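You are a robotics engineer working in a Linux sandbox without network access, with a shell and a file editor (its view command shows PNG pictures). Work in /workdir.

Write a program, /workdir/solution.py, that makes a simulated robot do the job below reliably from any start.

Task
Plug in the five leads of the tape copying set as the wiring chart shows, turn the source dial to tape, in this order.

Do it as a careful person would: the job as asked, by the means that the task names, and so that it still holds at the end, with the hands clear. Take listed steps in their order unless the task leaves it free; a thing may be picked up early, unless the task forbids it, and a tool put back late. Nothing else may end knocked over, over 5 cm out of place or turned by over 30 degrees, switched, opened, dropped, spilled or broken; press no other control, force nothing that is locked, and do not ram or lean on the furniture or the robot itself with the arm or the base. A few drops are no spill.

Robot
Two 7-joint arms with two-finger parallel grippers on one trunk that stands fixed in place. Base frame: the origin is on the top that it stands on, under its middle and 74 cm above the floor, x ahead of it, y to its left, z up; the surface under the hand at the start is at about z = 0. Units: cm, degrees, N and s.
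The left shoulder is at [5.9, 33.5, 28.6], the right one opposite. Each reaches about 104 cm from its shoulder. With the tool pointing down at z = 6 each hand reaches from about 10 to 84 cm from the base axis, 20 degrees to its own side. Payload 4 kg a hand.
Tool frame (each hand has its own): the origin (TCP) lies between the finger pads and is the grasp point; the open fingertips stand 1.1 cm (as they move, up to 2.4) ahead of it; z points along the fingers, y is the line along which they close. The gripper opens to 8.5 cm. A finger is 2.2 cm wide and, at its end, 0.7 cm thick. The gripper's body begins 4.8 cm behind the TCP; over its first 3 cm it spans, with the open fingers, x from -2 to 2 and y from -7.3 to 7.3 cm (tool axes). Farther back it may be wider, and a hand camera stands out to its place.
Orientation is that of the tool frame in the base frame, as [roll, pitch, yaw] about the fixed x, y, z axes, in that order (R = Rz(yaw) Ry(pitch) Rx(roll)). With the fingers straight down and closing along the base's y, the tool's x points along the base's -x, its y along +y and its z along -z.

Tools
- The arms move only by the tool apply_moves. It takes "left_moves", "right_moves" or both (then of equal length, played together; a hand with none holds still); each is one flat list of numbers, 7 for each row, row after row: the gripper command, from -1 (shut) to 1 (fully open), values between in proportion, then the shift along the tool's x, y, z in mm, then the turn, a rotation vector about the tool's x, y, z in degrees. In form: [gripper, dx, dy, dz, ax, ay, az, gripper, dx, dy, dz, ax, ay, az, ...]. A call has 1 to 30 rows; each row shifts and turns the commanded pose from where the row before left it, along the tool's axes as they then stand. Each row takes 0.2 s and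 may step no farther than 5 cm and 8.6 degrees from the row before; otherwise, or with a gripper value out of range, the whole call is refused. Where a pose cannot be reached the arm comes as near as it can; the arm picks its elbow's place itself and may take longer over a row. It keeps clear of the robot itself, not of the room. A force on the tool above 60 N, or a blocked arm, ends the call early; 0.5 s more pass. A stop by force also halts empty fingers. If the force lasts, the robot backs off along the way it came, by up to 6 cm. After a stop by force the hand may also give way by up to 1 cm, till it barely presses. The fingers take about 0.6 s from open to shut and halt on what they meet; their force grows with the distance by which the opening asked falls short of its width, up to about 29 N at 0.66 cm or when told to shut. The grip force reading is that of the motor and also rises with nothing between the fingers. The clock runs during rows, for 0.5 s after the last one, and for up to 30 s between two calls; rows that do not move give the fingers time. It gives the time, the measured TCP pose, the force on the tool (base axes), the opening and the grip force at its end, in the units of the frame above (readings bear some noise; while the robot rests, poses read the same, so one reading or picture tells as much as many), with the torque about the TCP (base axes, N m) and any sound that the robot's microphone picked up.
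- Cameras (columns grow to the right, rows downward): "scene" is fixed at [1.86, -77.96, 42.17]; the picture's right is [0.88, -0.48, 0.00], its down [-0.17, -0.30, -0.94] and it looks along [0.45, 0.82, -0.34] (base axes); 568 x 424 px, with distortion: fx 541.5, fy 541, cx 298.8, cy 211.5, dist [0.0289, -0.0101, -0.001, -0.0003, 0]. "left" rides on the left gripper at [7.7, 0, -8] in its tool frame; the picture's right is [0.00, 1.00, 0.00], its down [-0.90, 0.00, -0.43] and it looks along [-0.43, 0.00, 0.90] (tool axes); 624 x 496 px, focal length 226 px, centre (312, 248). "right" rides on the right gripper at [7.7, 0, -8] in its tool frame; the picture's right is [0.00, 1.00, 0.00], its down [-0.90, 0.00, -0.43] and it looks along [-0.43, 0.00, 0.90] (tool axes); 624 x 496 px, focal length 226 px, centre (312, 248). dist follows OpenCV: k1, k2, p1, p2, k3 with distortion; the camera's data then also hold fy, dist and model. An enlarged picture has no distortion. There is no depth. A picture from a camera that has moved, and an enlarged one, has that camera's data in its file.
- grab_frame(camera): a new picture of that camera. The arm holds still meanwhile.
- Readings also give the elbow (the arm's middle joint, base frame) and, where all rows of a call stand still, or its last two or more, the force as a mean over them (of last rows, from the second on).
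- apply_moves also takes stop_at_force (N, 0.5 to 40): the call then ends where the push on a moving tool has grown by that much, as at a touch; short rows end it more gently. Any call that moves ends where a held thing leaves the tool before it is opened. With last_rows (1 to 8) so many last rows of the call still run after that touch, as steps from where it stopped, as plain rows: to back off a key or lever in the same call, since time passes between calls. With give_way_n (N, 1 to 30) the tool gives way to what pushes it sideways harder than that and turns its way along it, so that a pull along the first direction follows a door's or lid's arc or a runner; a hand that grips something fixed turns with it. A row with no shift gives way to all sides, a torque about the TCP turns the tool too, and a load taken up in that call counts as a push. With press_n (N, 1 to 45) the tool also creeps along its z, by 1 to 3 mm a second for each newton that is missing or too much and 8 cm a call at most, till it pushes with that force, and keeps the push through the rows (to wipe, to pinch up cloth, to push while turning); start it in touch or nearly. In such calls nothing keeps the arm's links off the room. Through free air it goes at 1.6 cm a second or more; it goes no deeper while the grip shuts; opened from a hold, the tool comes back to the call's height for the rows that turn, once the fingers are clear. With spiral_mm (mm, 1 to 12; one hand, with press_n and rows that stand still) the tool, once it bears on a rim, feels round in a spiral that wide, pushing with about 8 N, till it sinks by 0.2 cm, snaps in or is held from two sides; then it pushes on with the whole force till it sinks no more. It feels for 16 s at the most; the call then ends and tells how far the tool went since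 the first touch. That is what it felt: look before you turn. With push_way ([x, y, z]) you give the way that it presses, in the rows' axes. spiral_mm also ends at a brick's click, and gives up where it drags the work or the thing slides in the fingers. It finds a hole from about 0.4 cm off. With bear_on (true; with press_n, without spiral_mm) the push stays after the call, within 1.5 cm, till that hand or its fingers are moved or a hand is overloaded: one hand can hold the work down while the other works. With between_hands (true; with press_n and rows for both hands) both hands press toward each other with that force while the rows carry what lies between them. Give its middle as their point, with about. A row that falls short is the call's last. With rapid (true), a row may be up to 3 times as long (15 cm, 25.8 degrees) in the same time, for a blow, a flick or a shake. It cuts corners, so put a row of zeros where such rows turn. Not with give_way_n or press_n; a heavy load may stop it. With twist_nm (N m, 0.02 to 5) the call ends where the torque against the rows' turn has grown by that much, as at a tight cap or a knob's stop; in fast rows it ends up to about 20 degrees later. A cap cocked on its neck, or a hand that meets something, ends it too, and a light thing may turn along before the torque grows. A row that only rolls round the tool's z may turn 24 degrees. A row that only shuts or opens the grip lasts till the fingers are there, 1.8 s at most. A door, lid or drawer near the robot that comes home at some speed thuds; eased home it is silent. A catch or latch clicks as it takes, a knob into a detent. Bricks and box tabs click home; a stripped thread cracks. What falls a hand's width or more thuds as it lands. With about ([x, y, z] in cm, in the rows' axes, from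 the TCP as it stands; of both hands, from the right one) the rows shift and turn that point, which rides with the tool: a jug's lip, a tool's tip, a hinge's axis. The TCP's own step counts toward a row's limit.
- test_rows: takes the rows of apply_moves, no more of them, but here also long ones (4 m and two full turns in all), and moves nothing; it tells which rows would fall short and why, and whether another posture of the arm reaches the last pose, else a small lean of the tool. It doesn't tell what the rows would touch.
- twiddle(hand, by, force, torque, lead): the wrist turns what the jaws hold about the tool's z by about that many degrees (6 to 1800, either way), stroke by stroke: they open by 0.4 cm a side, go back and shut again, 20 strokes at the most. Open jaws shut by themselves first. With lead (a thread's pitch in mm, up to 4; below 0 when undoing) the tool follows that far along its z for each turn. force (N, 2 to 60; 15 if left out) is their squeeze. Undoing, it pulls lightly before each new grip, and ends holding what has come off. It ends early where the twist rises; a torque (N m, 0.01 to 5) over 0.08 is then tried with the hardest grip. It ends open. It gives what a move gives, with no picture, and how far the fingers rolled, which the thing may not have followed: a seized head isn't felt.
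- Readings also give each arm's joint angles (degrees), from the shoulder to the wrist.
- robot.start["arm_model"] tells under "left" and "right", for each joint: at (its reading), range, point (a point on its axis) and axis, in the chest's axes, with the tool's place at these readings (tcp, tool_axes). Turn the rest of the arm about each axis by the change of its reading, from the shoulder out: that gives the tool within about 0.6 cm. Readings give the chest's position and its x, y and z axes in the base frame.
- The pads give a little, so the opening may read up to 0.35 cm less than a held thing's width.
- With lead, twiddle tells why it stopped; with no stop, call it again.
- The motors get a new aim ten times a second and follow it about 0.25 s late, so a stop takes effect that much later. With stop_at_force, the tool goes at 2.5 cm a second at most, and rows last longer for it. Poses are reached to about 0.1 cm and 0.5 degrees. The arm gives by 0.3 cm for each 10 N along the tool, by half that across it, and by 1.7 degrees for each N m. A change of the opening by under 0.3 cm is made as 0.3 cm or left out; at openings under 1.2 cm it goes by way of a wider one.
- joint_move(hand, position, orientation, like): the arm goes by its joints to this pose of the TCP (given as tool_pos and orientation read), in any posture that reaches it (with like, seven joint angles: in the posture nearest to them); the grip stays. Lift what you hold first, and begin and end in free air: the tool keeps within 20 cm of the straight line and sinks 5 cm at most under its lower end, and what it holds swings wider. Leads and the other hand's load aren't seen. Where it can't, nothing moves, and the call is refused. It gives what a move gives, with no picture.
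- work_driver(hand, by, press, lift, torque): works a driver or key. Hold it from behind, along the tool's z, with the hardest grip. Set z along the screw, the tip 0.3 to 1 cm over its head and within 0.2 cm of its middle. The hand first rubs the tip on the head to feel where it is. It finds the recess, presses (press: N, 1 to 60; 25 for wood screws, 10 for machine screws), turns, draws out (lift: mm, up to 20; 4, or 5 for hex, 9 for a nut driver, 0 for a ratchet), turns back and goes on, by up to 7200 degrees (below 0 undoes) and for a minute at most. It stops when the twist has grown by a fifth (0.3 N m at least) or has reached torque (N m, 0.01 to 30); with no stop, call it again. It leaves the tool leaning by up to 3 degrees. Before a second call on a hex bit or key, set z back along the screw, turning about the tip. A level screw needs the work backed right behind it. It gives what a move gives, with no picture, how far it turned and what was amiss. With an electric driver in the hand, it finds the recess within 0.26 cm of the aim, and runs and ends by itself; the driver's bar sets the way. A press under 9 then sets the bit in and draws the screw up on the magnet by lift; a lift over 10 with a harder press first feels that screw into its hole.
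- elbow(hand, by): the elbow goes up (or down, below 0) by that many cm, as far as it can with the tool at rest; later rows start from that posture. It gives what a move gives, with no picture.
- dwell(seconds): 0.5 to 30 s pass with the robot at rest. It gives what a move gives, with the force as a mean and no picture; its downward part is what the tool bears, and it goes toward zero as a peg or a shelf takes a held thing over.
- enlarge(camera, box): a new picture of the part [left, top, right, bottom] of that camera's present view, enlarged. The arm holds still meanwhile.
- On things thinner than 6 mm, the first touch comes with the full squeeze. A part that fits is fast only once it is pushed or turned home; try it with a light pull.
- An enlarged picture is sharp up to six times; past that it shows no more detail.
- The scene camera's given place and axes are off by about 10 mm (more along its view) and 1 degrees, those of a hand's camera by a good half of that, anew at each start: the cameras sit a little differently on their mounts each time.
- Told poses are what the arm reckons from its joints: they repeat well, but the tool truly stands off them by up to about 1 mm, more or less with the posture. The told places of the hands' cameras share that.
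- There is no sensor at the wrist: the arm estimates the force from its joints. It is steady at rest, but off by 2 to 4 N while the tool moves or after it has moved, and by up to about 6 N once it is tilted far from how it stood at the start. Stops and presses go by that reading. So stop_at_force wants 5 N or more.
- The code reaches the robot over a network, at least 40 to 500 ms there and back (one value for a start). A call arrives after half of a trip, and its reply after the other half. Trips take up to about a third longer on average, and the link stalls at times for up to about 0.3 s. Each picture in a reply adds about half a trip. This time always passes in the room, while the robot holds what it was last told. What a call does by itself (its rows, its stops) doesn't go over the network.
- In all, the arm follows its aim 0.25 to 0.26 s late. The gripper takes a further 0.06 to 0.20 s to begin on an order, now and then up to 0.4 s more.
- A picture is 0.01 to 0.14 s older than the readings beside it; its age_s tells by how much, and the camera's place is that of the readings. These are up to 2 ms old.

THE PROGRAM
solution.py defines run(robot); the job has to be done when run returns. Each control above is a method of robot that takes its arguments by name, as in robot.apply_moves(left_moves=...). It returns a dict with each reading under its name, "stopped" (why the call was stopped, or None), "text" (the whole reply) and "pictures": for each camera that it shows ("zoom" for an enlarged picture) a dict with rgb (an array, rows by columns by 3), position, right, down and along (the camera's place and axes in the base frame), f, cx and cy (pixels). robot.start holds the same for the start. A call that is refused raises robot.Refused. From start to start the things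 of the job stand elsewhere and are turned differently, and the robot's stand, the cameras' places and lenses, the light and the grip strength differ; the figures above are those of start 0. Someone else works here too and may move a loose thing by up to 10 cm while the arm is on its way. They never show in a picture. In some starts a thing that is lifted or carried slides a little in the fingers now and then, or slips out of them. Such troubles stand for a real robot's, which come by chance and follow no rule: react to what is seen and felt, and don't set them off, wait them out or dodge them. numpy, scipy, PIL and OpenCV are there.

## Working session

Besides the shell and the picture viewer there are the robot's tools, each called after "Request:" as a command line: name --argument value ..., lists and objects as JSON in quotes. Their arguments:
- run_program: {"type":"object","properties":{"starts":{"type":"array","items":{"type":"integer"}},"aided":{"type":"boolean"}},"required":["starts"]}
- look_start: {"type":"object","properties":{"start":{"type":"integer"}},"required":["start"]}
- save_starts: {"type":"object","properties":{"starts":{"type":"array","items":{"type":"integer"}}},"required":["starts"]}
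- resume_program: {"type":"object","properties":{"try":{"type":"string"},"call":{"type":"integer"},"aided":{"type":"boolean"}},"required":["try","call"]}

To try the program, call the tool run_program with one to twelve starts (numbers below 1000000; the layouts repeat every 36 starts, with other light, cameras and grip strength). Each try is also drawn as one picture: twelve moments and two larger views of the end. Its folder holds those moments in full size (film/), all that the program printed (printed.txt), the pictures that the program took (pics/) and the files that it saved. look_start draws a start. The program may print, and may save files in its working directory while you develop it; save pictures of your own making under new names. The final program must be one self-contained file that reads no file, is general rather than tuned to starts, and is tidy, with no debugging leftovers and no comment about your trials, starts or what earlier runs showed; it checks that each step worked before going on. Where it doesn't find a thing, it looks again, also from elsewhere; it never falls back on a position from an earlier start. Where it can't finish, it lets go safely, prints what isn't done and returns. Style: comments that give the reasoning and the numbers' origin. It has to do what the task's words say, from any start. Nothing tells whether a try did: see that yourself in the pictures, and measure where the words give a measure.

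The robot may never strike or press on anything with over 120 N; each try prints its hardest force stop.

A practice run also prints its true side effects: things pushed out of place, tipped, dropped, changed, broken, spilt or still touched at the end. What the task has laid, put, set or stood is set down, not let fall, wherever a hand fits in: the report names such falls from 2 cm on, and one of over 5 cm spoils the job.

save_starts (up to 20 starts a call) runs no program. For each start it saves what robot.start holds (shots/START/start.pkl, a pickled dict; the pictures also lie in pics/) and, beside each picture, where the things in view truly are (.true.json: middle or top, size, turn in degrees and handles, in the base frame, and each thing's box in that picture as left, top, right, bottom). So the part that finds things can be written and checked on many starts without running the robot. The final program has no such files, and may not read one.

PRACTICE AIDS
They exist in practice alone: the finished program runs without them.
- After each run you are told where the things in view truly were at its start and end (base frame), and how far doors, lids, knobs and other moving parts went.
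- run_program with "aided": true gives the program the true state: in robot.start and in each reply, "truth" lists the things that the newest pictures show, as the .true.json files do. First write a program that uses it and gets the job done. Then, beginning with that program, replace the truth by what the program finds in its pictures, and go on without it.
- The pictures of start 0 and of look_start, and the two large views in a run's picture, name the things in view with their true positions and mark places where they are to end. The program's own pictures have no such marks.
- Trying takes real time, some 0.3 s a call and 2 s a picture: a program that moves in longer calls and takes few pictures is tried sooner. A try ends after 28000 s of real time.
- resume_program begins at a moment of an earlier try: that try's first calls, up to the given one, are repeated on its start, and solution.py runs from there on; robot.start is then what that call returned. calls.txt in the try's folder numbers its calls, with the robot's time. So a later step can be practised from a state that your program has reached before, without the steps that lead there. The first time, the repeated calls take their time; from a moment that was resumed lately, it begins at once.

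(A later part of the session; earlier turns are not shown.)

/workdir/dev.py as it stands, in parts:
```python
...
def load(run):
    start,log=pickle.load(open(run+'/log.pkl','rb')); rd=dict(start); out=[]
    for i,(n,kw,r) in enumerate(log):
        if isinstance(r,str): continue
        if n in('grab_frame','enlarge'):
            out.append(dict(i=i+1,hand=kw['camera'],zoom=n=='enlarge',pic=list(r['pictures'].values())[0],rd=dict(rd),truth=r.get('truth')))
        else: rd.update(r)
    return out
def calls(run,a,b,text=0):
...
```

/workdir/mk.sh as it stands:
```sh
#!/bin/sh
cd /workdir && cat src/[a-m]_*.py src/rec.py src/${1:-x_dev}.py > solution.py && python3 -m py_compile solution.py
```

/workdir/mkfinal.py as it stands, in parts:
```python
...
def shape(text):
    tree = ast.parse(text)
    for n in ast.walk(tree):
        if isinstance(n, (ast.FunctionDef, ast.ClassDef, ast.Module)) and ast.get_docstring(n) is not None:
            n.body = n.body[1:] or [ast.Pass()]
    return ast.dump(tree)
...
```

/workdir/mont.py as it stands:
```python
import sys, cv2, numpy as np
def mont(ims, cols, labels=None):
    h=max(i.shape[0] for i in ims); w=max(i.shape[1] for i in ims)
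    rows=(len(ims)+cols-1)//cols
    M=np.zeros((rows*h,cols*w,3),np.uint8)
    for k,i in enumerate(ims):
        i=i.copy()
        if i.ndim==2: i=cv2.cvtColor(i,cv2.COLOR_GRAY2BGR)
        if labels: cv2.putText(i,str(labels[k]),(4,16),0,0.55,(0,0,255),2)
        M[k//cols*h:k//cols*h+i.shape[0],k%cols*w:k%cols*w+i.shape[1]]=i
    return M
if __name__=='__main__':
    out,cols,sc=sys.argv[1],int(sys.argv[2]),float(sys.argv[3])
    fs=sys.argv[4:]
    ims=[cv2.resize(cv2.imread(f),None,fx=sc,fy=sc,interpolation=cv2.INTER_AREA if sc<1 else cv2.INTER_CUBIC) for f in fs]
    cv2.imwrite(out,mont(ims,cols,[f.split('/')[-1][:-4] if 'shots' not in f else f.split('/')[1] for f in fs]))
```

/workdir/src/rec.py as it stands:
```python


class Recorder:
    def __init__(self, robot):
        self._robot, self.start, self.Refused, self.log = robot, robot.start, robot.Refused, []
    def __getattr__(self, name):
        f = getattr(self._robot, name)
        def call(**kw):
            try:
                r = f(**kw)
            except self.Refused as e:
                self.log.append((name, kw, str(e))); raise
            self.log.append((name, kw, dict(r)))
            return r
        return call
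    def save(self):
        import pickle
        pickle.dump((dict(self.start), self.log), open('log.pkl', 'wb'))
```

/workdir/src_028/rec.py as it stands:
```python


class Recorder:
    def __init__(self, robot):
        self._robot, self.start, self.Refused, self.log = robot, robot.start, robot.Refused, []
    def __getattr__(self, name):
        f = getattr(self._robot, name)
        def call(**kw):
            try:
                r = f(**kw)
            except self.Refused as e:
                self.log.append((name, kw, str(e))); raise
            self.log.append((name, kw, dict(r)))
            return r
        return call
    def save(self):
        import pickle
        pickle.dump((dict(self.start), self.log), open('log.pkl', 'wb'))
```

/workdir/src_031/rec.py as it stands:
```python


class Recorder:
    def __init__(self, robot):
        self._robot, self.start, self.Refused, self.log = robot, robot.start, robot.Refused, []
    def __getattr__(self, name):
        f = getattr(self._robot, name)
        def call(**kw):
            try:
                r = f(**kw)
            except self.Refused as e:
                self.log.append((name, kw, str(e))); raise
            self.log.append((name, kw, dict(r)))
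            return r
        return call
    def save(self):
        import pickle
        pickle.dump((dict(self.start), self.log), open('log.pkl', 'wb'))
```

Request:
run_program --starts '[769662,201129,594319,894588,586031,878120,727853,261671,713534,172574,927429,815680]'

```text
start 769662: the program ran to its end; ended at 1193 s after 697 calls; force stops 0; side effects: none; picture: runs/032_start769662/film.png
truly, at the start (base frame, cm): red lead middle [28.5, 35.0, 0.3]; red plug middle [40.8, 35.1, 0.6], turned -105.0 degrees; red plug middle [39.2, 28.9, 0.6], turned -105.0 degrees; yellow lead middle [27.8, 11.1, 0.3]; yellow plug middle [37.4, 18.4, 0.6], turned -68.0 degrees; yellow plug middle [39.8, 12.5, 0.6], turned -68.0 degrees; green lead middle [22.4, 2.4, 0.3]; green plug middle [34.5, 4.6, 0.6], turned -95.0 degrees; green plug middle [34.0, -1.8, 0.6], turned -95.0 degrees; white lead middle [24.1, -11.2, 0.3]; white plug middle [35.1, -5.7, 0.6], turned -79.0 degrees; white plug middle [36.3, -12.0, 0.6], turned -79.0 degrees; blue lead middle [25.3, -19.9, 0.3]; blue plug middle [37.2, -17.8, 0.5], turned -96.0 degrees; blue plug middle [36.5, -24.2, 0.5], turned -96.0 degrees; source dial middle [52.9, -2.0, 8.1], turned to 0.0 degrees (shut 0.0, open 120.0)
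truly, at the end (base frame, cm): red lead middle [34.4, 7.8, 1.9]; red plug middle [45.9, 14.0, 3.6], turned -90.0 degrees; red plug middle [45.9, 1.9, 3.6], turned -90.0 degrees; yellow lead middle [34.5, 35.3, 1.6]; yellow plug middle [45.7, 41.4, 3.6], turned -90.0 degrees; yellow plug middle [45.7, 29.8, 3.6], turned -90.0 degrees; green lead middle [34.9, -18.4, 1.7]; green plug middle [45.9, -9.7, 3.6], turned -90.0 degrees; green plug middle [45.9, -27.7, 3.6], turned -90.0 degrees; white lead middle [34.3, 11.6, 1.8]; white plug middle [45.9, 17.8, 3.6], turned -90.0 degrees; white plug middle [45.9, 5.5, 3.6], turned -90.0 degrees; blue lead middle [34.4, -11.7, 1.8]; blue plug middle [45.7, -5.8, 3.6], turned -89.0 degrees; blue plug middle [45.7, -17.9, 3.6], turned -90.0 degrees; source dial middle [53.0, -2.1, 8.1], turned to 120.0 degrees (shut 0.0, open 120.0)
truly, parts that move: source dial turns from 0 (shut) to 120 (open) degrees: 0 at the start, 0 to 120 on the way, 120 at the end
All five leads are plugged in and the dial is at TAPE.

start 201129: the program ran to its end; ended at 1232 s after 718 calls; force stops 1, the hardest at 60 N; side effects: none; picture: runs/032_start201129/film.png
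truly, at the start (base frame, cm): red lead middle [20.4, 24.3, 0.3]; red plug middle [32.1, 28.0, 0.6], turned -88.0 degrees; red plug middle [32.4, 21.6, 0.6], turned -88.0 degrees; yellow lead middle [18.7, 1.9, 0.3]; yellow plug middle [28.1, 9.6, 0.6], turned -66.0 degrees; yellow plug middle [30.7, 3.7, 0.6], turned -66.0 degrees; green lead middle [25.7, -6.4, 0.3]; green plug middle [36.5, -0.6, 0.6], turned -77.0 degrees; green plug middle [38.0, -6.8, 0.6], turned -77.0 degrees; white lead middle [23.1, -20.9, 0.3]; white plug middle [33.7, -14.6, 0.6], turned -74.0 degrees; white plug middle [35.4, -20.7, 0.6], turned -74.0 degrees; blue lead middle [23.2, -34.0, 0.3]; blue plug middle [33.5, -27.7, 0.5], turned -74.0 degrees; blue plug middle [35.3, -33.8, 0.5], turned -74.0 degrees; source dial middle [50.6, -12.5, 8.1], turned to 0.0 degrees (shut 0.0, open 120.0)
truly, at the end (base frame, cm): red lead middle [34.2, -2.2, 1.9]; red plug middle [45.6, 4.4, 3.6], turned -90.0 degrees; red plug middle [45.9, -8.4, 3.6], turned -90.0 degrees; yellow lead middle [34.4, 24.6, 1.6]; yellow plug middle [45.7, 29.8, 3.6], turned -89.0 degrees; yellow plug middle [45.6, 20.2, 3.6], turned -91.0 degrees; green lead middle [35.0, -29.1, 1.7]; green plug middle [45.9, -20.1, 3.6], turned -90.0 degrees; green plug middle [45.9, -38.5, 3.6], turned -90.0 degrees; white lead middle [34.3, 1.8, 1.8]; white plug middle [45.8, 8.2, 3.6], turned -91.0 degrees; white plug middle [45.9, -4.8, 3.6], turned -90.0 degrees; blue lead middle [34.3, -22.1, 1.8]; blue plug middle [45.7, -16.2, 3.6], turned -90.0 degrees; blue plug middle [45.6, -28.2, 3.6], turned -92.0 degrees; source dial middle [53.0, -12.5, 8.1], turned to 120.0 degrees (shut 0.0, open 120.0)
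truly, parts that move: source dial turns from 0 (shut) to 120 (open) degrees: 0 at the start, 0 to 120 on the way, 120 at the end
All five leads are plugged in and the dial is at TAPE.

start 594319: the program ran to its end; ended at 1083 s after 666 calls; force stops 0; side effects: none; picture: runs/032_start594319/film.png
truly, at the start (base frame, cm): red lead middle [27.3, 30.9, 0.3]; red plug middle [39.6, 30.2, 0.6], turned -108.0 degrees; red plug middle [37.6, 24.1, 0.6], turned -108.0 degrees; yellow lead middle [21.9, 15.6, 0.3]; yellow plug middle [33.9, 17.1, 0.6], turned -98.0 degrees; yellow plug middle [33.0, 10.8, 0.6], turned -98.0 degrees; green lead middle [28.4, 4.4, 0.3]; green plug middle [40.7, 3.9, 0.6], turned -107.0 degrees; green plug middle [38.8, -2.2, 0.6], turned -107.0 degrees; white lead middle [26.4, -11.6, 0.3]; white plug middle [38.0, -7.5, 0.6], turned -85.0 degrees; white plug middle [38.5, -13.9, 0.6], turned -85.0 degrees; blue lead middle [22.6, -22.2, 0.3]; blue plug middle [34.6, -21.8, 0.5], turned -103.0 degrees; blue plug middle [33.1, -28.0, 0.5], turned -103.0 degrees; source dial middle [52.9, -7.0, 8.1], turned to 0.0 degrees (shut 0.0, open 120.0)
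truly, at the end (base frame, cm): red lead middle [34.3, 2.4, 1.9]; red plug middle [45.9, 7.9, 3.6], turned -90.0 degrees; red plug middle [45.9, -2.8, 3.6], turned -91.0 degrees; yellow lead middle [34.4, 28.4, 1.6]; yellow plug middle [45.7, 33.7, 3.6], turned -90.0 degrees; yellow plug middle [45.7, 23.7, 3.6], turned -90.0 degrees; green lead middle [34.8, -23.2, 1.7]; green plug middle [45.8, -14.5, 3.6], turned -90.0 degrees; green plug middle [45.8, -32.4, 3.6], turned -90.0 degrees; white lead middle [34.3, 6.3, 1.8]; white plug middle [45.9, 11.7, 3.6], turned -90.0 degrees; white plug middle [45.9, 0.8, 3.6], turned -91.0 degrees; blue lead middle [34.3, -16.5, 1.8]; blue plug middle [45.6, -10.6, 3.6], turned -90.0 degrees; blue plug middle [45.7, -22.7, 3.6], turned -91.0 degrees; source dial middle [52.9, -6.9, 8.1], turned to 120.0 degrees (shut 0.0, open 120.0)
truly, parts that move: source dial turns from 0 (shut) to 120 (open) degrees: 0 at the start, 0 to 120 on the way, 120 at the end
All five leads are plugged in and the dial is at TAPE.

start 894588: the program ran to its end; ended at 1233 s after 677 calls; force stops 0; side effects: none; picture: runs/032_start894588/film.png
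truly, at the start (base frame, cm): red lead middle [30.2, 21.2, 0.3]; red plug middle [38.3, 30.7, 0.6], turned -54.0 degrees; red plug middle [41.6, 25.1, 0.6], turned -58.0 degrees; yellow lead middle [28.7, 11.5, 0.3]; yellow plug middle [39.3, 16.5, 0.6], turned -77.0 degrees; yellow plug middle [41.0, 10.4, 0.6], turned -84.0 degrees; green lead middle [23.0, -5.2, 0.3]; green plug middle [34.9, -1.8, 0.6], turned -89.0 degrees; green plug middle [35.0, -8.2, 0.6], turned -89.0 degrees; white lead middle [26.3, -15.6, 0.3]; white plug middle [38.6, -15.5, 0.6], turned -105.0 degrees; white plug middle [37.0, -21.7, 0.6], turned -105.0 degrees; blue lead middle [27.9, -33.3, 0.3]; blue plug middle [38.1, -26.8, 0.5], turned -73.0 degrees; blue plug middle [39.9, -32.9, 0.5], turned -73.0 degrees; source dial middle [51.7, -6.6, 8.1], turned to 0.0 degrees (shut 0.0, open 120.0)
truly, at the end (base frame, cm): red lead middle [34.3, 2.8, 1.9]; red plug middle [45.9, 8.7, 3.6], turned -90.0 degrees; red plug middle [45.9, -2.6, 3.6], turned -90.0 degrees; yellow lead middle [34.3, 28.5, 1.6]; yellow plug middle [45.5, 33.2, 3.6], turned -91.0 degrees; yellow plug middle [45.7, 24.5, 3.6], turned -90.0 degrees; green lead middle [35.0, -23.2, 1.8]; green plug middle [45.9, -14.2, 3.6], turned -90.0 degrees; green plug middle [45.9, -32.8, 3.6], turned -90.0 degrees; white lead middle [34.3, 6.9, 1.8]; white plug middle [45.9, 12.5, 3.6], turned -90.0 degrees; white plug middle [45.9, 1.0, 3.6], turned -90.0 degrees; blue lead middle [34.3, -16.2, 1.7]; blue plug middle [45.7, -10.3, 3.6], turned -89.0 degrees; blue plug middle [45.5, -22.3, 3.6], turned -91.0 degrees; source dial middle [53.0, -6.6, 8.1], turned to 120.0 degrees (shut 0.0, open 120.0)
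truly, parts that move: source dial turns from 0 (shut) to 120 (open) degrees: 0 at the start, 0 to 120 on the way, 120 at the end
All five leads are plugged in and the dial is at TAPE.

start 586031: the program ran to its end; ended at 1294 s after 742 calls; force stops 0; side effects: none; picture: runs/032_start586031/film.png
truly, at the start (base frame, cm): red lead middle [21.3, 16.1, 0.3]; red plug middle [33.1, 19.6, 0.6], turned -88.0 degrees; red plug middle [33.3, 13.2, 0.6], turned -88.0 degrees; yellow lead middle [14.2, 1.5, 0.3]; yellow plug middle [25.9, 4.7, 0.6], turned -90.0 degrees; yellow plug middle [25.9, -1.7, 0.6], turned -90.0 degrees; green lead middle [24.7, -15.4, 0.3]; green plug middle [34.5, -8.0, 0.6], turned -68.0 degrees; green plug middle [36.9, -13.9, 0.6], turned -68.0 degrees; white lead middle [23.1, -26.6, 0.3]; white plug middle [34.9, -23.2, 0.6], turned -89.0 degrees; white plug middle [35.0, -29.6, 0.6], turned -89.0 degrees; blue lead middle [21.2, -36.3, 0.3]; blue plug middle [33.1, -38.0, 0.5], turned -114.0 degrees; blue plug middle [30.5, -43.8, 0.5], turned -114.0 degrees; source dial middle [47.9, -17.0, 8.1], turned to 0.0 degrees (shut 0.0, open 120.0)
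truly, at the end (base frame, cm): red lead middle [29.2, -7.3, 1.9]; red plug middle [40.8, -1.3, 3.6], turned -90.0 degrees; red plug middle [40.8, -12.9, 3.6], turned -91.0 degrees; yellow lead middle [29.3, 18.6, 1.5]; yellow plug middle [40.6, 23.7, 3.6], turned -88.0 degrees; yellow plug middle [40.6, 14.5, 3.6], turned -90.0 degrees; green lead middle [29.7, -33.3, 1.7]; green plug middle [40.6, -24.5, 3.6], turned -91.0 degrees; green plug middle [40.9, -42.4, 3.6], turned -90.0 degrees; white lead middle [29.3, -3.3, 1.8]; white plug middle [40.9, 2.5, 3.6], turned -90.0 degrees; white plug middle [40.9, -9.3, 3.6], turned -91.0 degrees; blue lead middle [29.2, -26.3, 1.8]; blue plug middle [40.4, -20.6, 3.6], turned -91.0 degrees; blue plug middle [40.6, -32.4, 3.6], turned -92.0 degrees; source dial middle [47.8, -17.0, 8.1], turned to 120.0 degrees (shut 0.0, open 120.0)
truly, parts that move: source dial turns from 0 (shut) to 120 (open) degrees: 0 at the start, 0 to 120 on the way, 120 at the end
All five leads are plugged in and the dial is at TAPE.

start 878120: the program ran to its end; ended at 1225 s after 705 calls; force stops 0; side effects: none; picture: runs/032_start878120/film.png
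truly, at the start (base frame, cm): red lead middle [23.3, 33.8, 0.3]; red plug middle [35.5, 32.2, 0.6], turned -112.0 degrees; red plug middle [33.1, 26.3, 0.6], turned -112.0 degrees; yellow lead middle [26.9, 21.7, 0.3]; yellow plug middle [38.2, 17.4, 0.6], turned -126.0 degrees; yellow plug middle [34.4, 12.2, 0.6], turned -126.0 degrees; green lead middle [25.8, -1.1, 0.4]; green plug middle [35.6, 6.5, 0.6], turned -62.0 degrees; green plug middle [37.9, 0.7, 0.6], turned -70.0 degrees; white lead middle [23.9, -2.1, 0.5]; white plug middle [36.2, -6.5, 0.6], turned -119.0 degrees; white plug middle [30.7, -11.6, 0.6], turned -129.0 degrees; blue lead middle [28.4, -23.1, 0.3]; blue plug middle [40.4, -24.7, 0.5], turned -113.0 degrees; blue plug middle [37.8, -30.6, 0.5], turned -113.0 degrees; source dial middle [52.9, -7.0, 8.1], turned to 0.0 degrees (shut 0.0, open 120.0)
truly, at the end (base frame, cm): red lead middle [34.3, 3.0, 1.8]; red plug middle [45.9, 9.4, 3.6], turned -90.0 degrees; red plug middle [45.9, -3.0, 3.6], turned -90.0 degrees; yellow lead middle [34.4, 29.6, 1.6]; yellow plug middle [45.7, 34.8, 3.6], turned -90.0 degrees; yellow plug middle [45.7, 25.2, 3.6], turned -90.0 degrees; green lead middle [35.1, -24.9, 1.8]; green plug middle [45.9, -14.6, 3.6], turned -90.0 degrees; green plug middle [45.9, -34.6, 3.6], turned -90.0 degrees; white lead middle [34.4, 6.9, 1.8]; white plug middle [45.9, 13.2, 3.6], turned -90.0 degrees; white plug middle [45.9, 0.6, 3.6], turned -90.0 degrees; blue lead middle [34.4, -17.2, 1.7]; blue plug middle [45.7, -10.8, 3.6], turned -90.0 degrees; blue plug middle [45.7, -23.8, 3.6], turned -91.0 degrees; source dial middle [53.0, -7.1, 8.1], turned to 120.0 degrees (shut 0.0, open 120.0)
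truly, parts that move: source dial turns from 0 (shut) to 120 (open) degrees: 0 at the start, 0 to 120 on the way, 120 at the end
All five leads are plugged in and the dial is at TAPE.

start 727853: the program ran to its end; ended at 1330 s after 691 calls; force stops 0; side effects: none; picture: runs/032_start727853/film.png
truly, at the start (base frame, cm): red lead middle [19.4, 13.7, 0.3]; red plug middle [30.8, 18.5, 0.6], turned -82.0 degrees; red plug middle [31.6, 12.1, 0.6], turned -82.0 degrees; yellow lead middle [24.9, 1.2, 0.3]; yellow plug middle [35.8, 6.4, 0.6], turned -80.0 degrees; yellow plug middle [36.9, 0.2, 0.6], turned -80.0 degrees; green lead middle [26.2, -17.7, 0.3]; green plug middle [36.7, -11.2, 0.6], turned -72.0 degrees; green plug middle [38.5, -17.3, 0.6], turned -77.0 degrees; white lead middle [23.7, -21.6, 0.4]; white plug middle [36.6, -23.9, 0.6], turned -107.0 degrees; white plug middle [31.7, -30.4, 0.6], turned -120.0 degrees; blue lead middle [23.0, -34.0, 0.3]; blue plug middle [35.0, -35.3, 0.5], turned -112.0 degrees; blue plug middle [32.6, -41.3, 0.5], turned -112.0 degrees; source dial middle [52.8, -18.1, 8.1], turned to 0.0 degrees (shut 0.0, open 120.0)
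truly, at the end (base frame, cm): red lead middle [34.3, -8.3, 1.9]; red plug middle [45.9, -2.1, 3.6], turned -90.0 degrees; red plug middle [45.9, -14.2, 3.6], turned -90.0 degrees; yellow lead middle [34.4, 17.5, 1.6]; yellow plug middle [45.7, 22.6, 3.6], turned -88.0 degrees; yellow plug middle [45.7, 13.7, 3.6], turned -90.0 degrees; green lead middle [35.1, -35.5, 1.7]; green plug middle [45.9, -25.8, 3.6], turned -90.0 degrees; green plug middle [45.9, -45.6, 3.6], turned -91.0 degrees; white lead middle [34.4, -4.2, 1.8]; white plug middle [45.9, 1.7, 3.6], turned -90.0 degrees; white plug middle [45.9, -10.6, 3.6], turned -90.0 degrees; blue lead middle [34.4, -28.0, 1.8]; blue plug middle [45.6, -21.9, 3.6], turned -89.0 degrees; blue plug middle [45.7, -34.3, 3.6], turned -91.0 degrees; source dial middle [53.0, -18.2, 8.1], turned to 120.0 degrees (shut 0.0, open 120.0)
truly, parts that move: source dial turns from 0 (shut) to 120 (open) degrees: 0 at the start, 0 to 120 on the way, 120 at the end
All five leads are plugged in and the dial is at TAPE.

start 261671: the program ran to its end; ended at 1574 s after 756 calls; force stops 0; side effects: none; picture: runs/032_start261671/film.png
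truly, at the start (base frame, cm): red lead middle [21.3, 16.1, 0.3]; red plug middle [33.1, 19.6, 0.6], turned -88.0 degrees; red plug middle [33.3, 13.2, 0.6], turned -88.0 degrees; yellow lead middle [14.2, 1.5, 0.3]; yellow plug middle [25.9, 4.7, 0.6], turned -90.0 degrees; yellow plug middle [25.9, -1.7, 0.6], turned -90.0 degrees; green lead middle [24.7, -15.4, 0.3]; green plug middle [34.5, -8.0, 0.6], turned -68.0 degrees; green plug middle [36.9, -13.9, 0.6], turned -68.0 degrees; white lead middle [23.1, -26.6, 0.3]; white plug middle [34.9, -23.2, 0.6], turned -89.0 degrees; white plug middle [35.0, -29.6, 0.6], turned -89.0 degrees; blue lead middle [21.2, -36.3, 0.3]; blue plug middle [33.1, -38.0, 0.5], turned -114.0 degrees; blue plug middle [30.5, -43.8, 0.5], turned -114.0 degrees; source dial middle [47.9, -17.0, 8.1], turned to 0.0 degrees (shut 0.0, open 120.0)
truly, at the end (base frame, cm): red lead middle [29.3, -7.3, 1.9]; red plug middle [40.9, -1.3, 3.6], turned -90.0 degrees; red plug middle [40.9, -13.0, 3.6], turned -90.0 degrees; yellow lead middle [29.4, 18.5, 1.5]; yellow plug middle [40.7, 23.8, 3.5], turned -89.0 degrees; yellow plug middle [40.7, 14.5, 3.6], turned -90.0 degrees; green lead middle [29.8, -33.3, 1.7]; green plug middle [40.9, -24.6, 3.6], turned -90.0 degrees; green plug middle [40.8, -42.5, 3.6], turned -89.0 degrees; white lead middle [29.3, -3.3, 1.8]; white plug middle [40.9, 2.5, 3.6], turned -90.0 degrees; white plug middle [40.8, -9.4, 3.6], turned -90.0 degrees; blue lead middle [29.4, -26.5, 1.8]; blue plug middle [40.7, -20.6, 3.6], turned -90.0 degrees; blue plug middle [40.7, -32.6, 3.6], turned -91.0 degrees; source dial middle [48.0, -17.0, 8.1], turned to 120.0 degrees (shut 0.0, open 120.0)
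truly, parts that move: source dial turns from 0 (shut) to 120 (open) degrees: 0 at the start, 0 to 120 on the way, 120 at the end
All five leads are plugged in and the dial is at TAPE.

start 713534: the program ran to its end; ended at 1242 s after 627 calls; force stops 0; side effects: none; picture: runs/032_start713534/film.png
truly, at the start (base frame, cm): red lead middle [21.9, 31.3, 0.3]; red plug middle [33.8, 28.3, 0.6], turned -119.0 degrees; red plug middle [30.7, 22.7, 0.6], turned -119.0 degrees; yellow lead middle [26.7, 13.3, 0.3]; yellow plug middle [38.9, 14.1, 0.6], turned -101.0 degrees; yellow plug middle [37.2, 7.8, 0.7], turned -98.0 degrees; green lead middle [29.7, 5.4, 0.3]; green plug middle [41.6, 2.8, 0.6], turned -116.0 degrees; green plug middle [38.8, -3.0, 0.6], turned -119.0 degrees; white lead middle [25.1, -9.7, 0.3]; white plug middle [36.9, -13.2, 0.6], turned -121.0 degrees; white plug middle [33.6, -18.7, 0.6], turned -121.0 degrees; blue lead middle [30.2, -30.9, 0.3]; blue plug middle [41.4, -26.5, 0.5], turned -84.0 degrees; blue plug middle [42.1, -32.8, 0.5], turned -84.0 degrees; source dial middle [52.9, -7.0, 8.1], turned to 0.0 degrees (shut 0.0, open 120.0)
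truly, at the end (base frame, cm): red lead middle [34.4, 2.9, 1.9]; red plug middle [45.9, 9.1, 3.6], turned -90.0 degrees; red plug middle [45.9, -3.0, 3.6], turned -90.0 degrees; yellow lead middle [34.2, 28.8, 1.6]; yellow plug middle [45.4, 33.5, 3.6], turned -89.0 degrees; yellow plug middle [45.6, 24.9, 3.6], turned -90.0 degrees; green lead middle [35.0, -23.8, 1.7]; green plug middle [45.9, -14.6, 3.6], turned -90.0 degrees; green plug middle [45.9, -33.5, 3.6], turned -90.0 degrees; white lead middle [34.4, 6.8, 1.8]; white plug middle [46.0, 12.9, 3.6], turned -90.0 degrees; white plug middle [45.9, 0.6, 3.6], turned -90.0 degrees; blue lead middle [34.4, -16.8, 1.8]; blue plug middle [45.7, -10.7, 3.6], turned -90.0 degrees; blue plug middle [45.7, -23.1, 3.6], turned -91.0 degrees; source dial middle [53.0, -7.0, 8.1], turned to 120.0 degrees (shut 0.0, open 120.0)
truly, parts that move: source dial turns from 0 (shut) to 120 (open) degrees: 0 at the start, 0 to 120 on the way, 120 at the end
All five leads are plugged in and the dial is at TAPE.

start 172574: the program ran to its end; ended at 1394 s after 696 calls; force stops 0; side effects: none; picture: runs/032_start172574/film.png
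truly, at the start (base frame, cm): red lead middle [28.4, 25.9, 0.3]; red plug middle [37.2, 34.6, 0.6], turned -60.0 degrees; red plug middle [40.2, 28.9, 0.6], turned -60.0 degrees; yellow lead middle [19.3, 20.4, 0.4]; yellow plug middle [30.9, 17.8, 0.7], turned -118.0 degrees; yellow plug middle [28.3, 11.8, 0.6], turned -120.0 degrees; green lead middle [28.4, 1.6, 0.5]; green plug middle [39.1, 7.9, 0.6], turned -68.0 degrees; green plug middle [40.4, 2.5, 0.6], turned -74.0 degrees; white lead middle [24.2, 0.2, 0.3]; white plug middle [35.6, -4.1, 0.7], turned -124.0 degrees; white plug middle [32.4, -9.1, 0.6], turned -124.0 degrees; blue lead middle [27.9, -20.1, 0.3]; blue plug middle [39.6, -17.3, 0.5], turned -92.0 degrees; blue plug middle [39.4, -23.7, 0.5], turned -92.0 degrees; source dial middle [51.0, -1.9, 8.1], turned to 0.0 degrees (shut 0.0, open 120.0)
truly, at the end (base frame, cm): red lead middle [34.3, 7.6, 1.9]; red plug middle [45.9, 13.5, 3.6], turned -90.0 degrees; red plug middle [45.9, 2.1, 3.6], turned -90.0 degrees; yellow lead middle [34.4, 33.7, 1.6]; yellow plug middle [45.7, 39.1, 3.6], turned -90.0 degrees; yellow plug middle [45.7, 29.3, 3.6], turned -90.0 degrees; green lead middle [35.2, -20.1, 1.9]; green plug middle [45.9, -9.5, 3.6], turned -90.0 degrees; green plug middle [45.9, -29.9, 3.6], turned -90.0 degrees; white lead middle [34.4, 11.6, 1.8]; white plug middle [46.0, 17.3, 3.6], turned -90.0 degrees; white plug middle [45.9, 5.7, 3.6], turned -90.0 degrees; blue lead middle [34.4, -12.3, 1.7]; blue plug middle [45.5, -5.7, 3.6], turned -89.0 degrees; blue plug middle [45.6, -19.1, 3.6], turned -92.0 degrees; source dial middle [53.0, -1.9, 8.1], turned to 120.0 degrees (shut 0.0, open 120.0)
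truly, parts that move: source dial turns from 0 (shut) to 120 (open) degrees: 0 at the start, 0 to 120 on the way, 120 at the end
All five leads are plugged in and the dial is at TAPE.

start 927429: the program ran to its end; ended at 1515 s after 754 calls; force stops 0; side effects: none; picture: runs/032_start927429/film.png
truly, at the start (base frame, cm): red lead middle [20.4, 24.3, 0.3]; red plug middle [32.1, 28.0, 0.6], turned -88.0 degrees; red plug middle [32.4, 21.6, 0.6], turned -88.0 degrees; yellow lead middle [18.7, 1.9, 0.3]; yellow plug middle [28.1, 9.5, 0.6], turned -66.0 degrees; yellow plug middle [30.7, 3.7, 0.6], turned -66.0 degrees; green lead middle [25.7, -6.4, 0.3]; green plug middle [36.5, -0.6, 0.6], turned -77.0 degrees; green plug middle [38.0, -6.8, 0.6], turned -77.0 degrees; white lead middle [23.1, -20.9, 0.3]; white plug middle [33.7, -14.6, 0.6], turned -74.0 degrees; white plug middle [35.4, -20.8, 0.6], turned -74.0 degrees; blue lead middle [23.2, -34.0, 0.3]; blue plug middle [33.5, -27.7, 0.5], turned -74.0 degrees; blue plug middle [35.2, -33.9, 0.5], turned -74.0 degrees; source dial middle [50.6, -12.5, 8.1], turned to 0.0 degrees (shut 0.0, open 120.0)
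truly, at the end (base frame, cm): red lead middle [34.3, -2.3, 1.9]; red plug middle [45.9, 4.1, 3.6], turned -90.0 degrees; red plug middle [45.8, -8.5, 3.6], turned -91.0 degrees; yellow lead middle [34.4, 24.3, 1.6]; yellow plug middle [45.7, 29.7, 3.6], turned -89.0 degrees; yellow plug middle [45.7, 19.9, 3.6], turned -90.0 degrees; green lead middle [34.8, -29.1, 1.7]; green plug middle [45.7, -20.1, 3.6], turned -90.0 degrees; green plug middle [45.9, -38.5, 3.6], turned -90.0 degrees; white lead middle [34.4, 1.6, 1.8]; white plug middle [45.9, 7.9, 3.6], turned -90.0 degrees; white plug middle [45.9, -4.9, 3.6], turned -91.0 degrees; blue lead middle [34.3, -22.3, 1.8]; blue plug middle [45.6, -16.2, 3.6], turned -89.0 degrees; blue plug middle [45.5, -28.5, 3.6], turned -91.0 degrees; source dial middle [52.9, -12.6, 8.1], turned to 120.0 degrees (shut 0.0, open 120.0)
truly, parts that move: source dial turns from 0 (shut) to 120 (open) degrees: 0 at the start, 0 to 120 on the way, 120 at the end
All five leads are plugged in and the dial is at TAPE.

start 815680: the program ran to its end; ended at 1138 s after 660 calls; force stops 0; side effects: none; picture: runs/032_start815680/film.png
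truly, at the start (base frame, cm): red lead middle [28.0, 21.4, 0.4]; red plug middle [37.4, 29.0, 0.6], turned -69.0 degrees; red plug middle [40.3, 23.2, 0.6], turned -66.0 degrees; yellow lead middle [24.2, 16.6, 0.3]; yellow plug middle [35.8, 12.3, 0.6], turned -123.0 degrees; yellow plug middle [31.5, 7.3, 0.6], turned -125.0 degrees; green lead middle [24.8, -0.5, 0.3]; green plug middle [36.9, 1.7, 0.6], turned -94.0 degrees; green plug middle [36.4, -4.7, 0.6], turned -94.0 degrees; white lead middle [23.2, -15.3, 0.3]; white plug middle [35.0, -11.8, 0.6], turned -88.0 degrees; white plug middle [35.2, -18.1, 0.6], turned -88.0 degrees; blue lead middle [21.6, -28.8, 0.3]; blue plug middle [32.2, -23.2, 0.5], turned -78.0 degrees; blue plug middle [33.6, -29.5, 0.5], turned -78.0 degrees; source dial middle [52.9, -7.0, 8.1], turned to 0.0 degrees (shut 0.0, open 120.0)
truly, at the end (base frame, cm): red lead middle [35.3, 2.6, 2.5]; red plug middle [45.8, 8.5, 3.6], turned 90.0 degrees; red plug middle [45.8, -2.7, 3.6], turned 88.0 degrees; yellow lead middle [34.4, 28.3, 1.6]; yellow plug middle [45.6, 33.2, 3.6], turned -91.0 degrees; yellow plug middle [45.7, 24.3, 3.6], turned -90.0 degrees; green lead middle [34.7, -23.0, 1.7]; green plug middle [45.6, -14.4, 3.6], turned -91.0 degrees; green plug middle [45.9, -32.0, 3.6], turned -90.0 degrees; white lead middle [34.3, 6.6, 1.8]; white plug middle [45.9, 12.3, 3.6], turned -90.0 degrees; white plug middle [45.9, 0.8, 3.6], turned -91.0 degrees; blue lead middle [34.3, -16.4, 1.8]; blue plug middle [45.4, -10.5, 3.6], turned -91.0 degrees; blue plug middle [45.6, -22.8, 3.6], turned -92.0 degrees; source dial middle [52.8, -6.9, 8.1], turned to 120.0 degrees (shut 0.0, open 120.0)
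truly, parts that move: source dial turns from 0 (shut) to 120 (open) degrees: 0 at the start, 0 to 120 on the way, 120 at the end
All five leads are plugged in and the dial is at TAPE.
```

```bash
cd /workdir; cmp solution.py final_a.py && ls runs/032_start201129 runs/032_start201129/film; head -3 runs/032_start201129/calls.txt | cut -c1-250; for r in runs/032_*; do echo -n "${r#runs/032_}: "; grep -ciE "held|left the|slip" $r/calls.txt | tr '\n' ' '; grep -ci "thud" $r/calls.txt | tr '\n' ' '; grep -ci snap $r/calls.txt; done; grep -nE "60 N|above|blocked" runs/032_start201129/calls.txt | cut -c1-300
```

```text
runs/032_start201129:
calls.txt
film
film.png
pics
printed.txt
solution.py

runs/032_start201129/film:
00_0s.png
01_38s.png
02_80s.png
03_121s.png
04_176s.png
05_246s.png
06_409s.png
07_587s.png
08_772s.png
09_908s.png
10_1077s.png
11_1232s.png
1 1.5 s apply_moves
2 7.1 s joint_move
3 8.1 s apply_moves
start172574: 0 0 0
start201129: 0 0 0
start261671: 0 0 0
start586031: 0 0 0
start594319: 0 0 0
start713534: 0 0 0
start727853: 0 0 0
start769662: 0 0 0
start815680: 0 0 0
start878120: 0 0 0
start894588: 0 0 0
start927429: 0 0 0
```

```bash
cd /workdir && cat runs/032_start201129/printed.txt; awk '{$1="";$2="";$3=""; print}' runs/032_start201129/calls.txt | sort | uniq -c; ls runs/032_start201129/pics | wc -l; ls runs/032_start201129/pics | head -4; python3 - <<'EOF'
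import cv2,glob
from mont import mont
ims=[];names=[]
for r in sorted(glob.glob('runs/032_*')):
    im=cv2.imread(sorted(glob.glob(r+'/film/*.png'))[-1]); h,w=im.shape[:2]
    ims.append(cv2.resize(im[int(h*.12):int(h*.75),int(w*.1):int(w*.95)],(520,290),interpolation=cv2.INTER_CUBIC)); names.append(r[14:])
cv2.imwrite('v/a.png',mont(ims,3,names))
EOF
```

```text
All five leads are plugged in and the dial is at TAPE.
    380    apply_moves
    152    enlarge
     16    grab_frame
     38    joint_move
    132    test_rows
342
000_left.json
000_left.png
000_right.json
000_right.png
```

View /workdir/v/a.png

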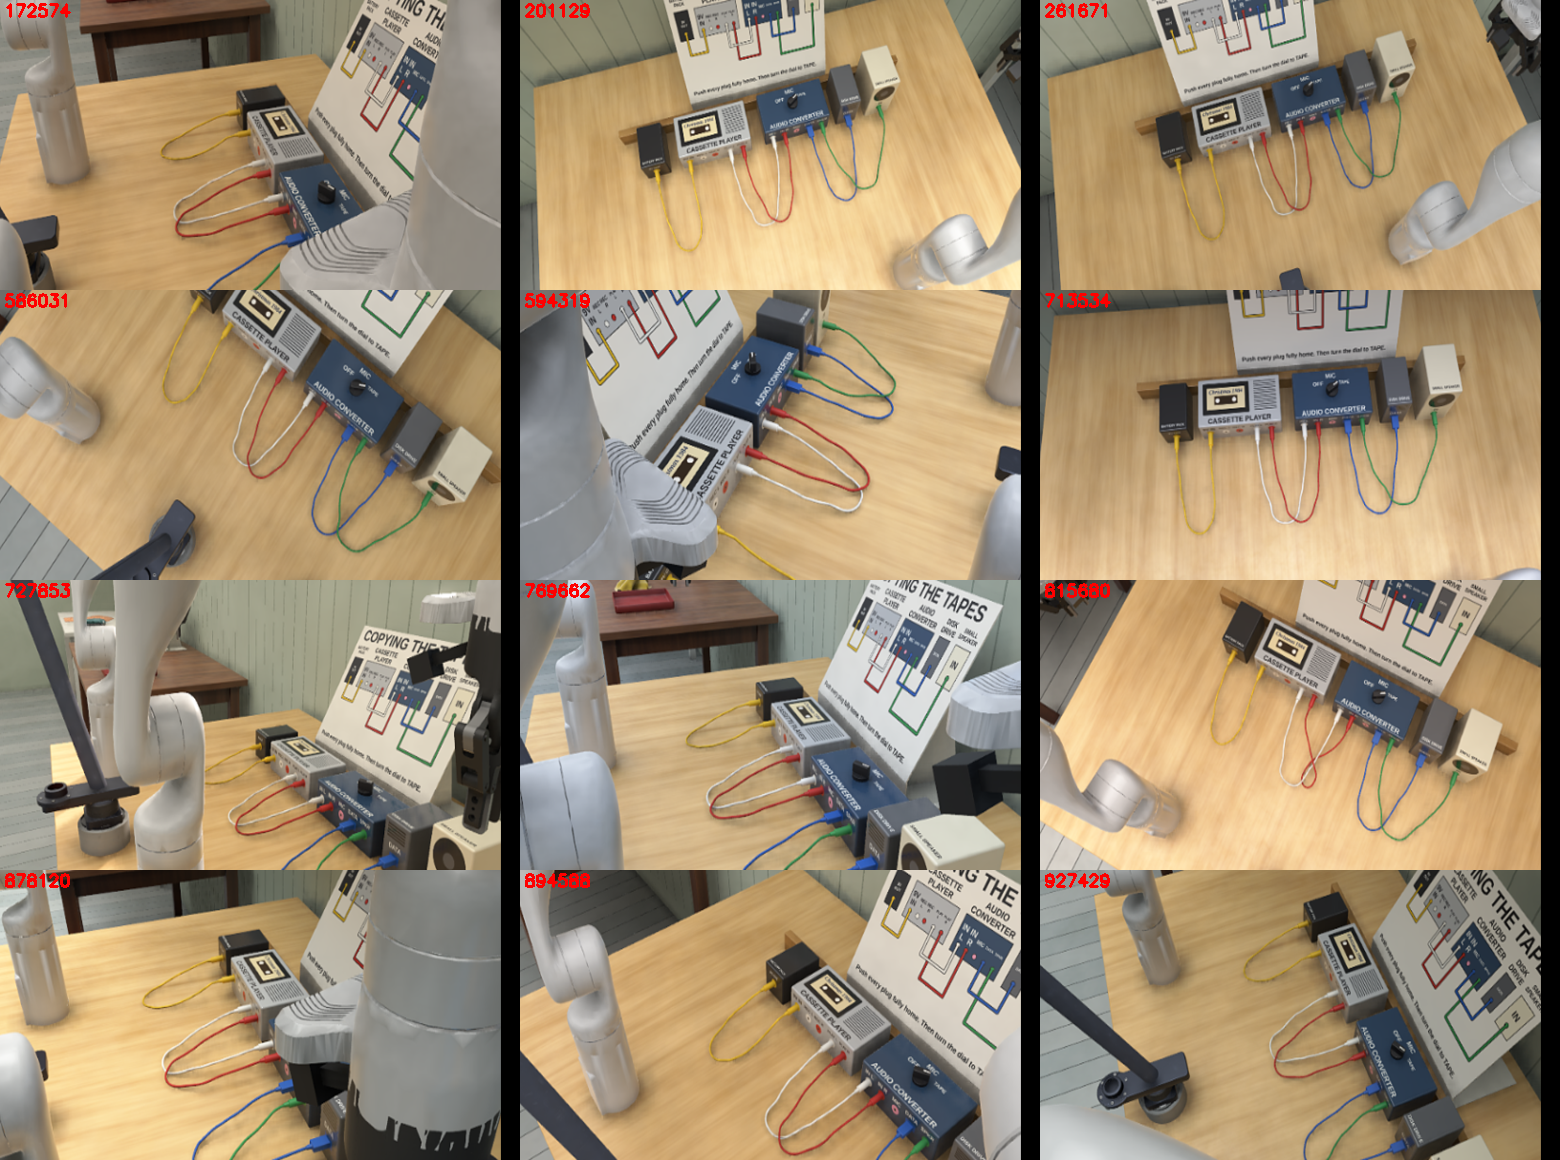

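```bash
cd /workdir && ./mk.sh && echo built
```

```text
built
```

Request:
run_program --starts '[201129]'

```text
start 201129: the program ran to its end; ended at 1223 s after 698 calls; force stops 1, the hardest at 60 N; side effects: none; picture: runs/033_start201129/film.png
truly, at the start (base frame, cm): red lead middle [20.4, 24.3, 0.3]; red plug middle [32.1, 28.0, 0.6], turned -88.0 degrees; red plug middle [32.4, 21.6, 0.6], turned -88.0 degrees; yellow lead middle [18.7, 1.9, 0.3]; yellow plug middle [28.1, 9.6, 0.6], turned -66.0 degrees; yellow plug middle [30.7, 3.7, 0.6], turned -66.0 degrees; green lead middle [25.7, -6.4, 0.3]; green plug middle [36.5, -0.6, 0.6], turned -77.0 degrees; green plug middle [38.0, -6.8, 0.6], turned -77.0 degrees; white lead middle [23.1, -20.9, 0.3]; white plug middle [33.7, -14.6, 0.6], turned -74.0 degrees; white plug middle [35.4, -20.7, 0.6], turned -74.0 degrees; blue lead middle [23.2, -34.0, 0.3]; blue plug middle [33.5, -27.7, 0.5], turned -74.0 degrees; blue plug middle [35.3, -33.8, 0.5], turned -74.0 degrees; source dial middle [50.6, -12.5, 8.1], turned to 0.0 degrees (shut 0.0, open 120.0)
truly, at the end (base frame, cm): red lead middle [34.3, -2.1, 1.9]; red plug middle [45.8, 4.3, 3.6], turned -90.0 degrees; red plug middle [45.9, -8.3, 3.6], turned -90.0 degrees; yellow lead middle [34.4, 24.5, 1.6]; yellow plug middle [45.7, 29.8, 3.6], turned -90.0 degrees; yellow plug middle [45.6, 20.1, 3.6], turned -90.0 degrees; green lead middle [34.9, -29.2, 1.7]; green plug middle [45.8, -20.0, 3.6], turned -90.0 degrees; green plug middle [45.9, -38.7, 3.6], turned -88.0 degrees; white lead middle [34.4, 1.7, 1.8]; white plug middle [45.9, 8.1, 3.6], turned -90.0 degrees; white plug middle [45.9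, -4.7, 3.6], turned -90.0 degrees; blue lead middle [34.3, -22.1, 1.8]; blue plug middle [45.6, -16.1, 3.6], turned -90.0 degrees; blue plug middle [45.6, -28.4, 3.6], turned -92.0 degrees; source dial middle [52.9, -12.4, 8.1], turned to 120.0 degrees (shut 0.0, open 120.0)
truly, parts that move: source dial turns from 0 (shut) to 120 (open) degrees: 0 at the start, 0 to 120 on the way, 120 at the end
real 1301 seated 10 dial True started 0 troubles 0
```

```bash
cd /workdir && cp final_a.py solution.py && python3 - <<'EOF'
from dev import *
run='runs/033_start201129'
start,log=pickle.load(open(run+'/log.pkl','rb'))
hits=[i+1 for i,(n,kw,r) in enumerate(log) if not isinstance(r,str) and r.get('stopped') and 'as much as was asked' not in r['stopped']]
for i in hits: print(i,log[i-1][2]['stopped'][:260])
for i in hits[:1]: calls(run,i-2,i+1)
EOF
grep -E "nudged|socket" runs/033_start201129/notes.txt | head -28 | cut -c1-120
```

```text
193 stopped in row 22 (right hand): the force on the tool passed its limit at 60 N (the readings are from after the stop); the commanded pose is now the measured one
191 273.4 r 2 sum [0. 0. 0.]  [43.21, -27.58, 9.44] [180.0, 9.9, 175.9] F [1.1, -1.1, -0.2] gap 0.0 28.4  
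192 275.6 r 4 sum [ 6. -0. 39.] {'stop_at_force': 10} [43.33, -27.62, 5.45] [179.9, 9.9, 175.4] F [0.1, 0.4, 1.8] gap 0.0 28.3  
193 280.5 r 25 sum [-29.   0.   5.] {'stop_at_force': 24} [45.48, -27.74, 5.54] [179.9, 9.5, 175.5] F [0.5, -1.0, 0.5] gap 0.0 28.1  stopped in row 22 (right hand): the forc
194 281.5 r 2 sum [  5.  -0. -41.]  [44.24, -27.7, 9.56] [-179.9, 10.1, 175.5] F [1.1, -0.4, 0.3] gap 0.0 27.9  
40 socket cassette player REC R [45.03 12.62  3.68] yaw 1.8 pattern 1.0 like 0.87 share 1.00
45 nudged cassette player at 5.9 slant 0 gone 1.9
50 nudged cassette player at -5.9 slant 0 gone 1.8
55 nudged cassette player at 5.9 slant 0 gone 2.2
64 socket cassette player REC R [46.92 12.61  3.68] yaw -0.2 pattern 0.0 like 0.86 share 1.00
71 socket battery pack 9V OUT [44.4  27.95  3.67] yaw 9.5 pattern 0.0 like 0.80 share 1.00
76 nudged battery pack at 0.0 slant 0 gone 2.3
81 nudged battery pack at 2.2 slant 42 gone 1.7
90 socket battery pack 9V OUT [46.86 29.71  3.72] yaw 0.1 pattern -0.2 like 0.78 share 1.00
128 socket audio converter MIC [ 44.78 -11.98   3.72] yaw -2.4 pattern -1.0 like 0.82 share 1.00
133 nudged audio converter at -5.9 slant 0 gone 2.2
138 nudged audio converter at 5.9 slant 0 gone 2.1
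143 nudged audio converter at -5.9 slant 0 gone 2.6
152 socket audio converter MIC [ 47.14 -12.17   3.72] yaw 0.1 pattern 2.0 like 0.81 share 1.00
159 socket small speaker IN [ 43.67 -38.87   3.71] yaw 2.3 pattern 0.0 like 0.89 share 1.00
167 nudged small speaker at 0.0 slant 0 gone 3.3
172 nudged small speaker at 3.2 slant 37 gone 0.2
181 socket small speaker IN [ 47.05 -38.65   3.67] yaw 1.6 pattern 0.1 like 0.86 share 1.00
188 socket disk drive DATA [ 45.77 -27.8    3.71] yaw -4.2 pattern 0.0 like 0.81 share 1.00
193 nudged disk drive at 0.0 slant 0 gone 1.2
198 nudged disk drive at -1.7 slant -50 gone 0.8
207 socket disk drive DATA [ 47.11 -28.61   3.72] yaw -0.4 pattern 0.1 like 0.82 share 1.00
279 socket cassette player PLAY L [46.98  8.17  3.63] yaw -0.1 pattern 0.0 like 0.85 share 1.00
313 socket audio converter IN L [47.16 -4.79  3.71] yaw 0.2 pattern 0.0 like 0.78 share 1.00
355 socket audio converter IN R [47.14 -8.38  3.72] yaw 0.3 pattern 0.0 like 0.73 share 1.00
394 socket cassette player PLAY R [46.82  4.46  3.6 ] yaw -1.7 pattern 0.0 like 0.85 share 0.90
431 socket cassette player 9V IN [46.88 20.19  3.68] yaw -0.5 pattern -1.7 like 0.75 share 1.00
466 socket battery pack 9V OUT [46.94 29.73  3.65] yaw -0.0 pattern 0.1 like 0.79 share 1.00
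```

```bash
cd /workdir && cat > t32.py <<'EOF'
import pickle,glob,re,collections,numpy as np
rows=collections.defaultdict(list)
for run in sorted(glob.glob('runs/033_*')+glob.glob('runs/031_*')+glob.glob('runs/029_*')+['runs/028_start9']):
    start,log=pickle.load(open(run+'/log.pkl','rb'))
    for l in open(run+'/notes.txt'):
        m=re.match(r'(\d+) nudged (.*) at (\S+) slant (\S+) gone (\S+)',l)
        if not m: continue
        i=int(m[1]); n,kw,r=log[i-1]; h='left' if 'left_moves' in kw else 'right'
        mv=np.array(kw[h+'_moves']).reshape(-1,7); step=np.linalg.norm(mv[0,1:4])/10
        went=np.linalg.norm(np.array(r[h+'_tool_pos'])-log[i-2][2][h+'_tool_pos'])
        s=r['stopped'] or ''; k=re.search(r'row (\d+)',s); cmd=step*(int(k[1]) if k else len(mv))
        kind='60' if 'limit' in s else 'stop' if s else 'end'
        rows[(m[2],'straight' if float(m[4])==0 else 'slant',kind)].append(cmd-went)
        if kind=='60' or (m[2]=='disk drive' and float(m[4])==0): print(run[5:],kind,'step %.2f cmd %.2f went %.2f'%(step,cmd,went),r[h+'_tool_pos'],r[h+'_orientation'][2],r[h+'_contact_force'])
    del log
for k,v in sorted(rows.items()): print(k,len(v),'lag %.2f (%.2f..%.2f)'%(np.mean(v),min(v),max(v)))
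EOF
python3 t32.py
```

```text
028_start9 60 step 0.21 cmd 2.48 went 1.85 [44.51, -22.32, 5.54] 175.8 [0.4, -0.2, 0.1]
028_start9 stop step 0.21 cmd 3.52 went 1.78 [45.68, -22.97, 5.55] 179.3 [-0.1, -1.1, 1.8]
029_start37 end step 0.14 cmd 3.92 went 3.08 [45.58, -27.26, 5.51] -176.7 [-13.1, 3.2, 4.8]
029_start40 end step 0.12 cmd 2.28 went 1.72 [40.57, -29.27, 5.55] -178.0 [-14.7, -1.1, 4.4]
029_start44 end step 0.12 cmd 3.59 went 2.74 [45.33, -22.27, 5.4] 172.2 [-16.9, 1.0, 5.1]
029_start47 end step 0.12 cmd 2.49 went 1.93 [45.51, -17.66, 5.53] -175.0 [-13.2, -1.0, 4.0]
029_start50 end step 0.12 cmd 2.58 went 2.02 [45.43, -24.02, 5.46] -175.7 [-13.3, -0.8, 6.0]
029_start64 end step 0.12 cmd 2.52 went 1.94 [45.53, -22.13, 5.48] 175.4 [-12.3, 1.9, 4.8]
029_start68 end step 0.12 cmd 2.89 went 2.36 [40.68, -27.41, 5.45] 178.4 [-13.4, -0.7, 5.9]
031_start36 end step 0.12 cmd 3.65 went 3.11 [45.54, -22.71, 5.55] -177.1 [-12.6, 0.1, 3.4]
031_start46 end step 0.12 cmd 3.41 went 2.85 [45.64, -21.99, 5.55] -177.7 [-12.8, -1.0, 1.9]
031_start48 end step 0.12 cmd 2.90 went 2.21 [45.53, -23.69, 5.52] -177.1 [-10.7, 0.0, 5.3]
031_start54 end step 0.12 cmd 3.21 went 2.43 [45.45, -16.82, 5.54] 174.0 [-18.3, 0.6, 4.3]
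031_start59 end step 0.12 cmd 2.86 went 2.25 [40.6, -32.34, 5.43] 178.4 [-13.9, 0.7, 3.8]
031_start60 end step 0.13 cmd 3.93 went 3.38 [45.52, -23.17, 5.51] -176.1 [-15.7, -1.9, 5.9]
031_start61 end step 0.12 cmd 2.90 went 2.42 [45.65, -22.72, 5.53] 178.4 [-10.3, -4.0, 6.8]
031_start66 end step 0.12 cmd 2.23 went 1.84 [45.72, -28.76, 5.54] 179.2 [-8.6, -0.3, 3.9]
031_start67 end step 0.12 cmd 2.68 went 2.21 [45.57, -23.39, 5.53] -178.3 [-9.0, -0.5, 5.7]
031_start69 end step 0.12 cmd 3.11 went 2.42 [45.62, -28.29, 5.39] 178.7 [-15.0, -0.1, 4.9]
033_start201129 60 step 0.12 cmd 2.63 went 2.16 [45.48, -27.74, 5.54] 175.5 [0.5, -1.0, 0.5]
('audio converter', 'straight', 'stop') 51 lag 1.61 (0.93..1.95)
('battery pack', 'slant', 'end') 21 lag 0.33 (0.09..0.80)
('battery pack', 'slant', 'stop') 1 lag 0.25 (0.25..0.25)
('battery pack', 'straight', 'end') 14 lag 0.73 (0.41..0.98)
('battery pack', 'straight', 'stop') 2 lag 1.08 (0.66..1.49)
('cassette player', 'straight', 'stop') 78 lag 1.51 (0.73..1.87)
('disk drive', 'slant', 'end') 23 lag 0.31 (0.17..0.58)
('disk drive', 'straight', '60') 2 lag 0.56 (0.48..0.64)
('disk drive', 'straight', 'end') 17 lag 0.60 (0.40..0.85)
('disk drive', 'straight', 'stop') 1 lag 1.74 (1.74..1.74)
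('small speaker', 'slant', 'end') 24 lag 0.42 (0.10..0.77)
('small speaker', 'slant', 'stop') 1 lag 0.74 (0.74..0.74)
('small speaker', 'straight', 'end') 16 lag 0.69 (0.41..0.92)
('small speaker', 'straight', 'stop') 2 lag 0.85 (0.58..1.12)
```

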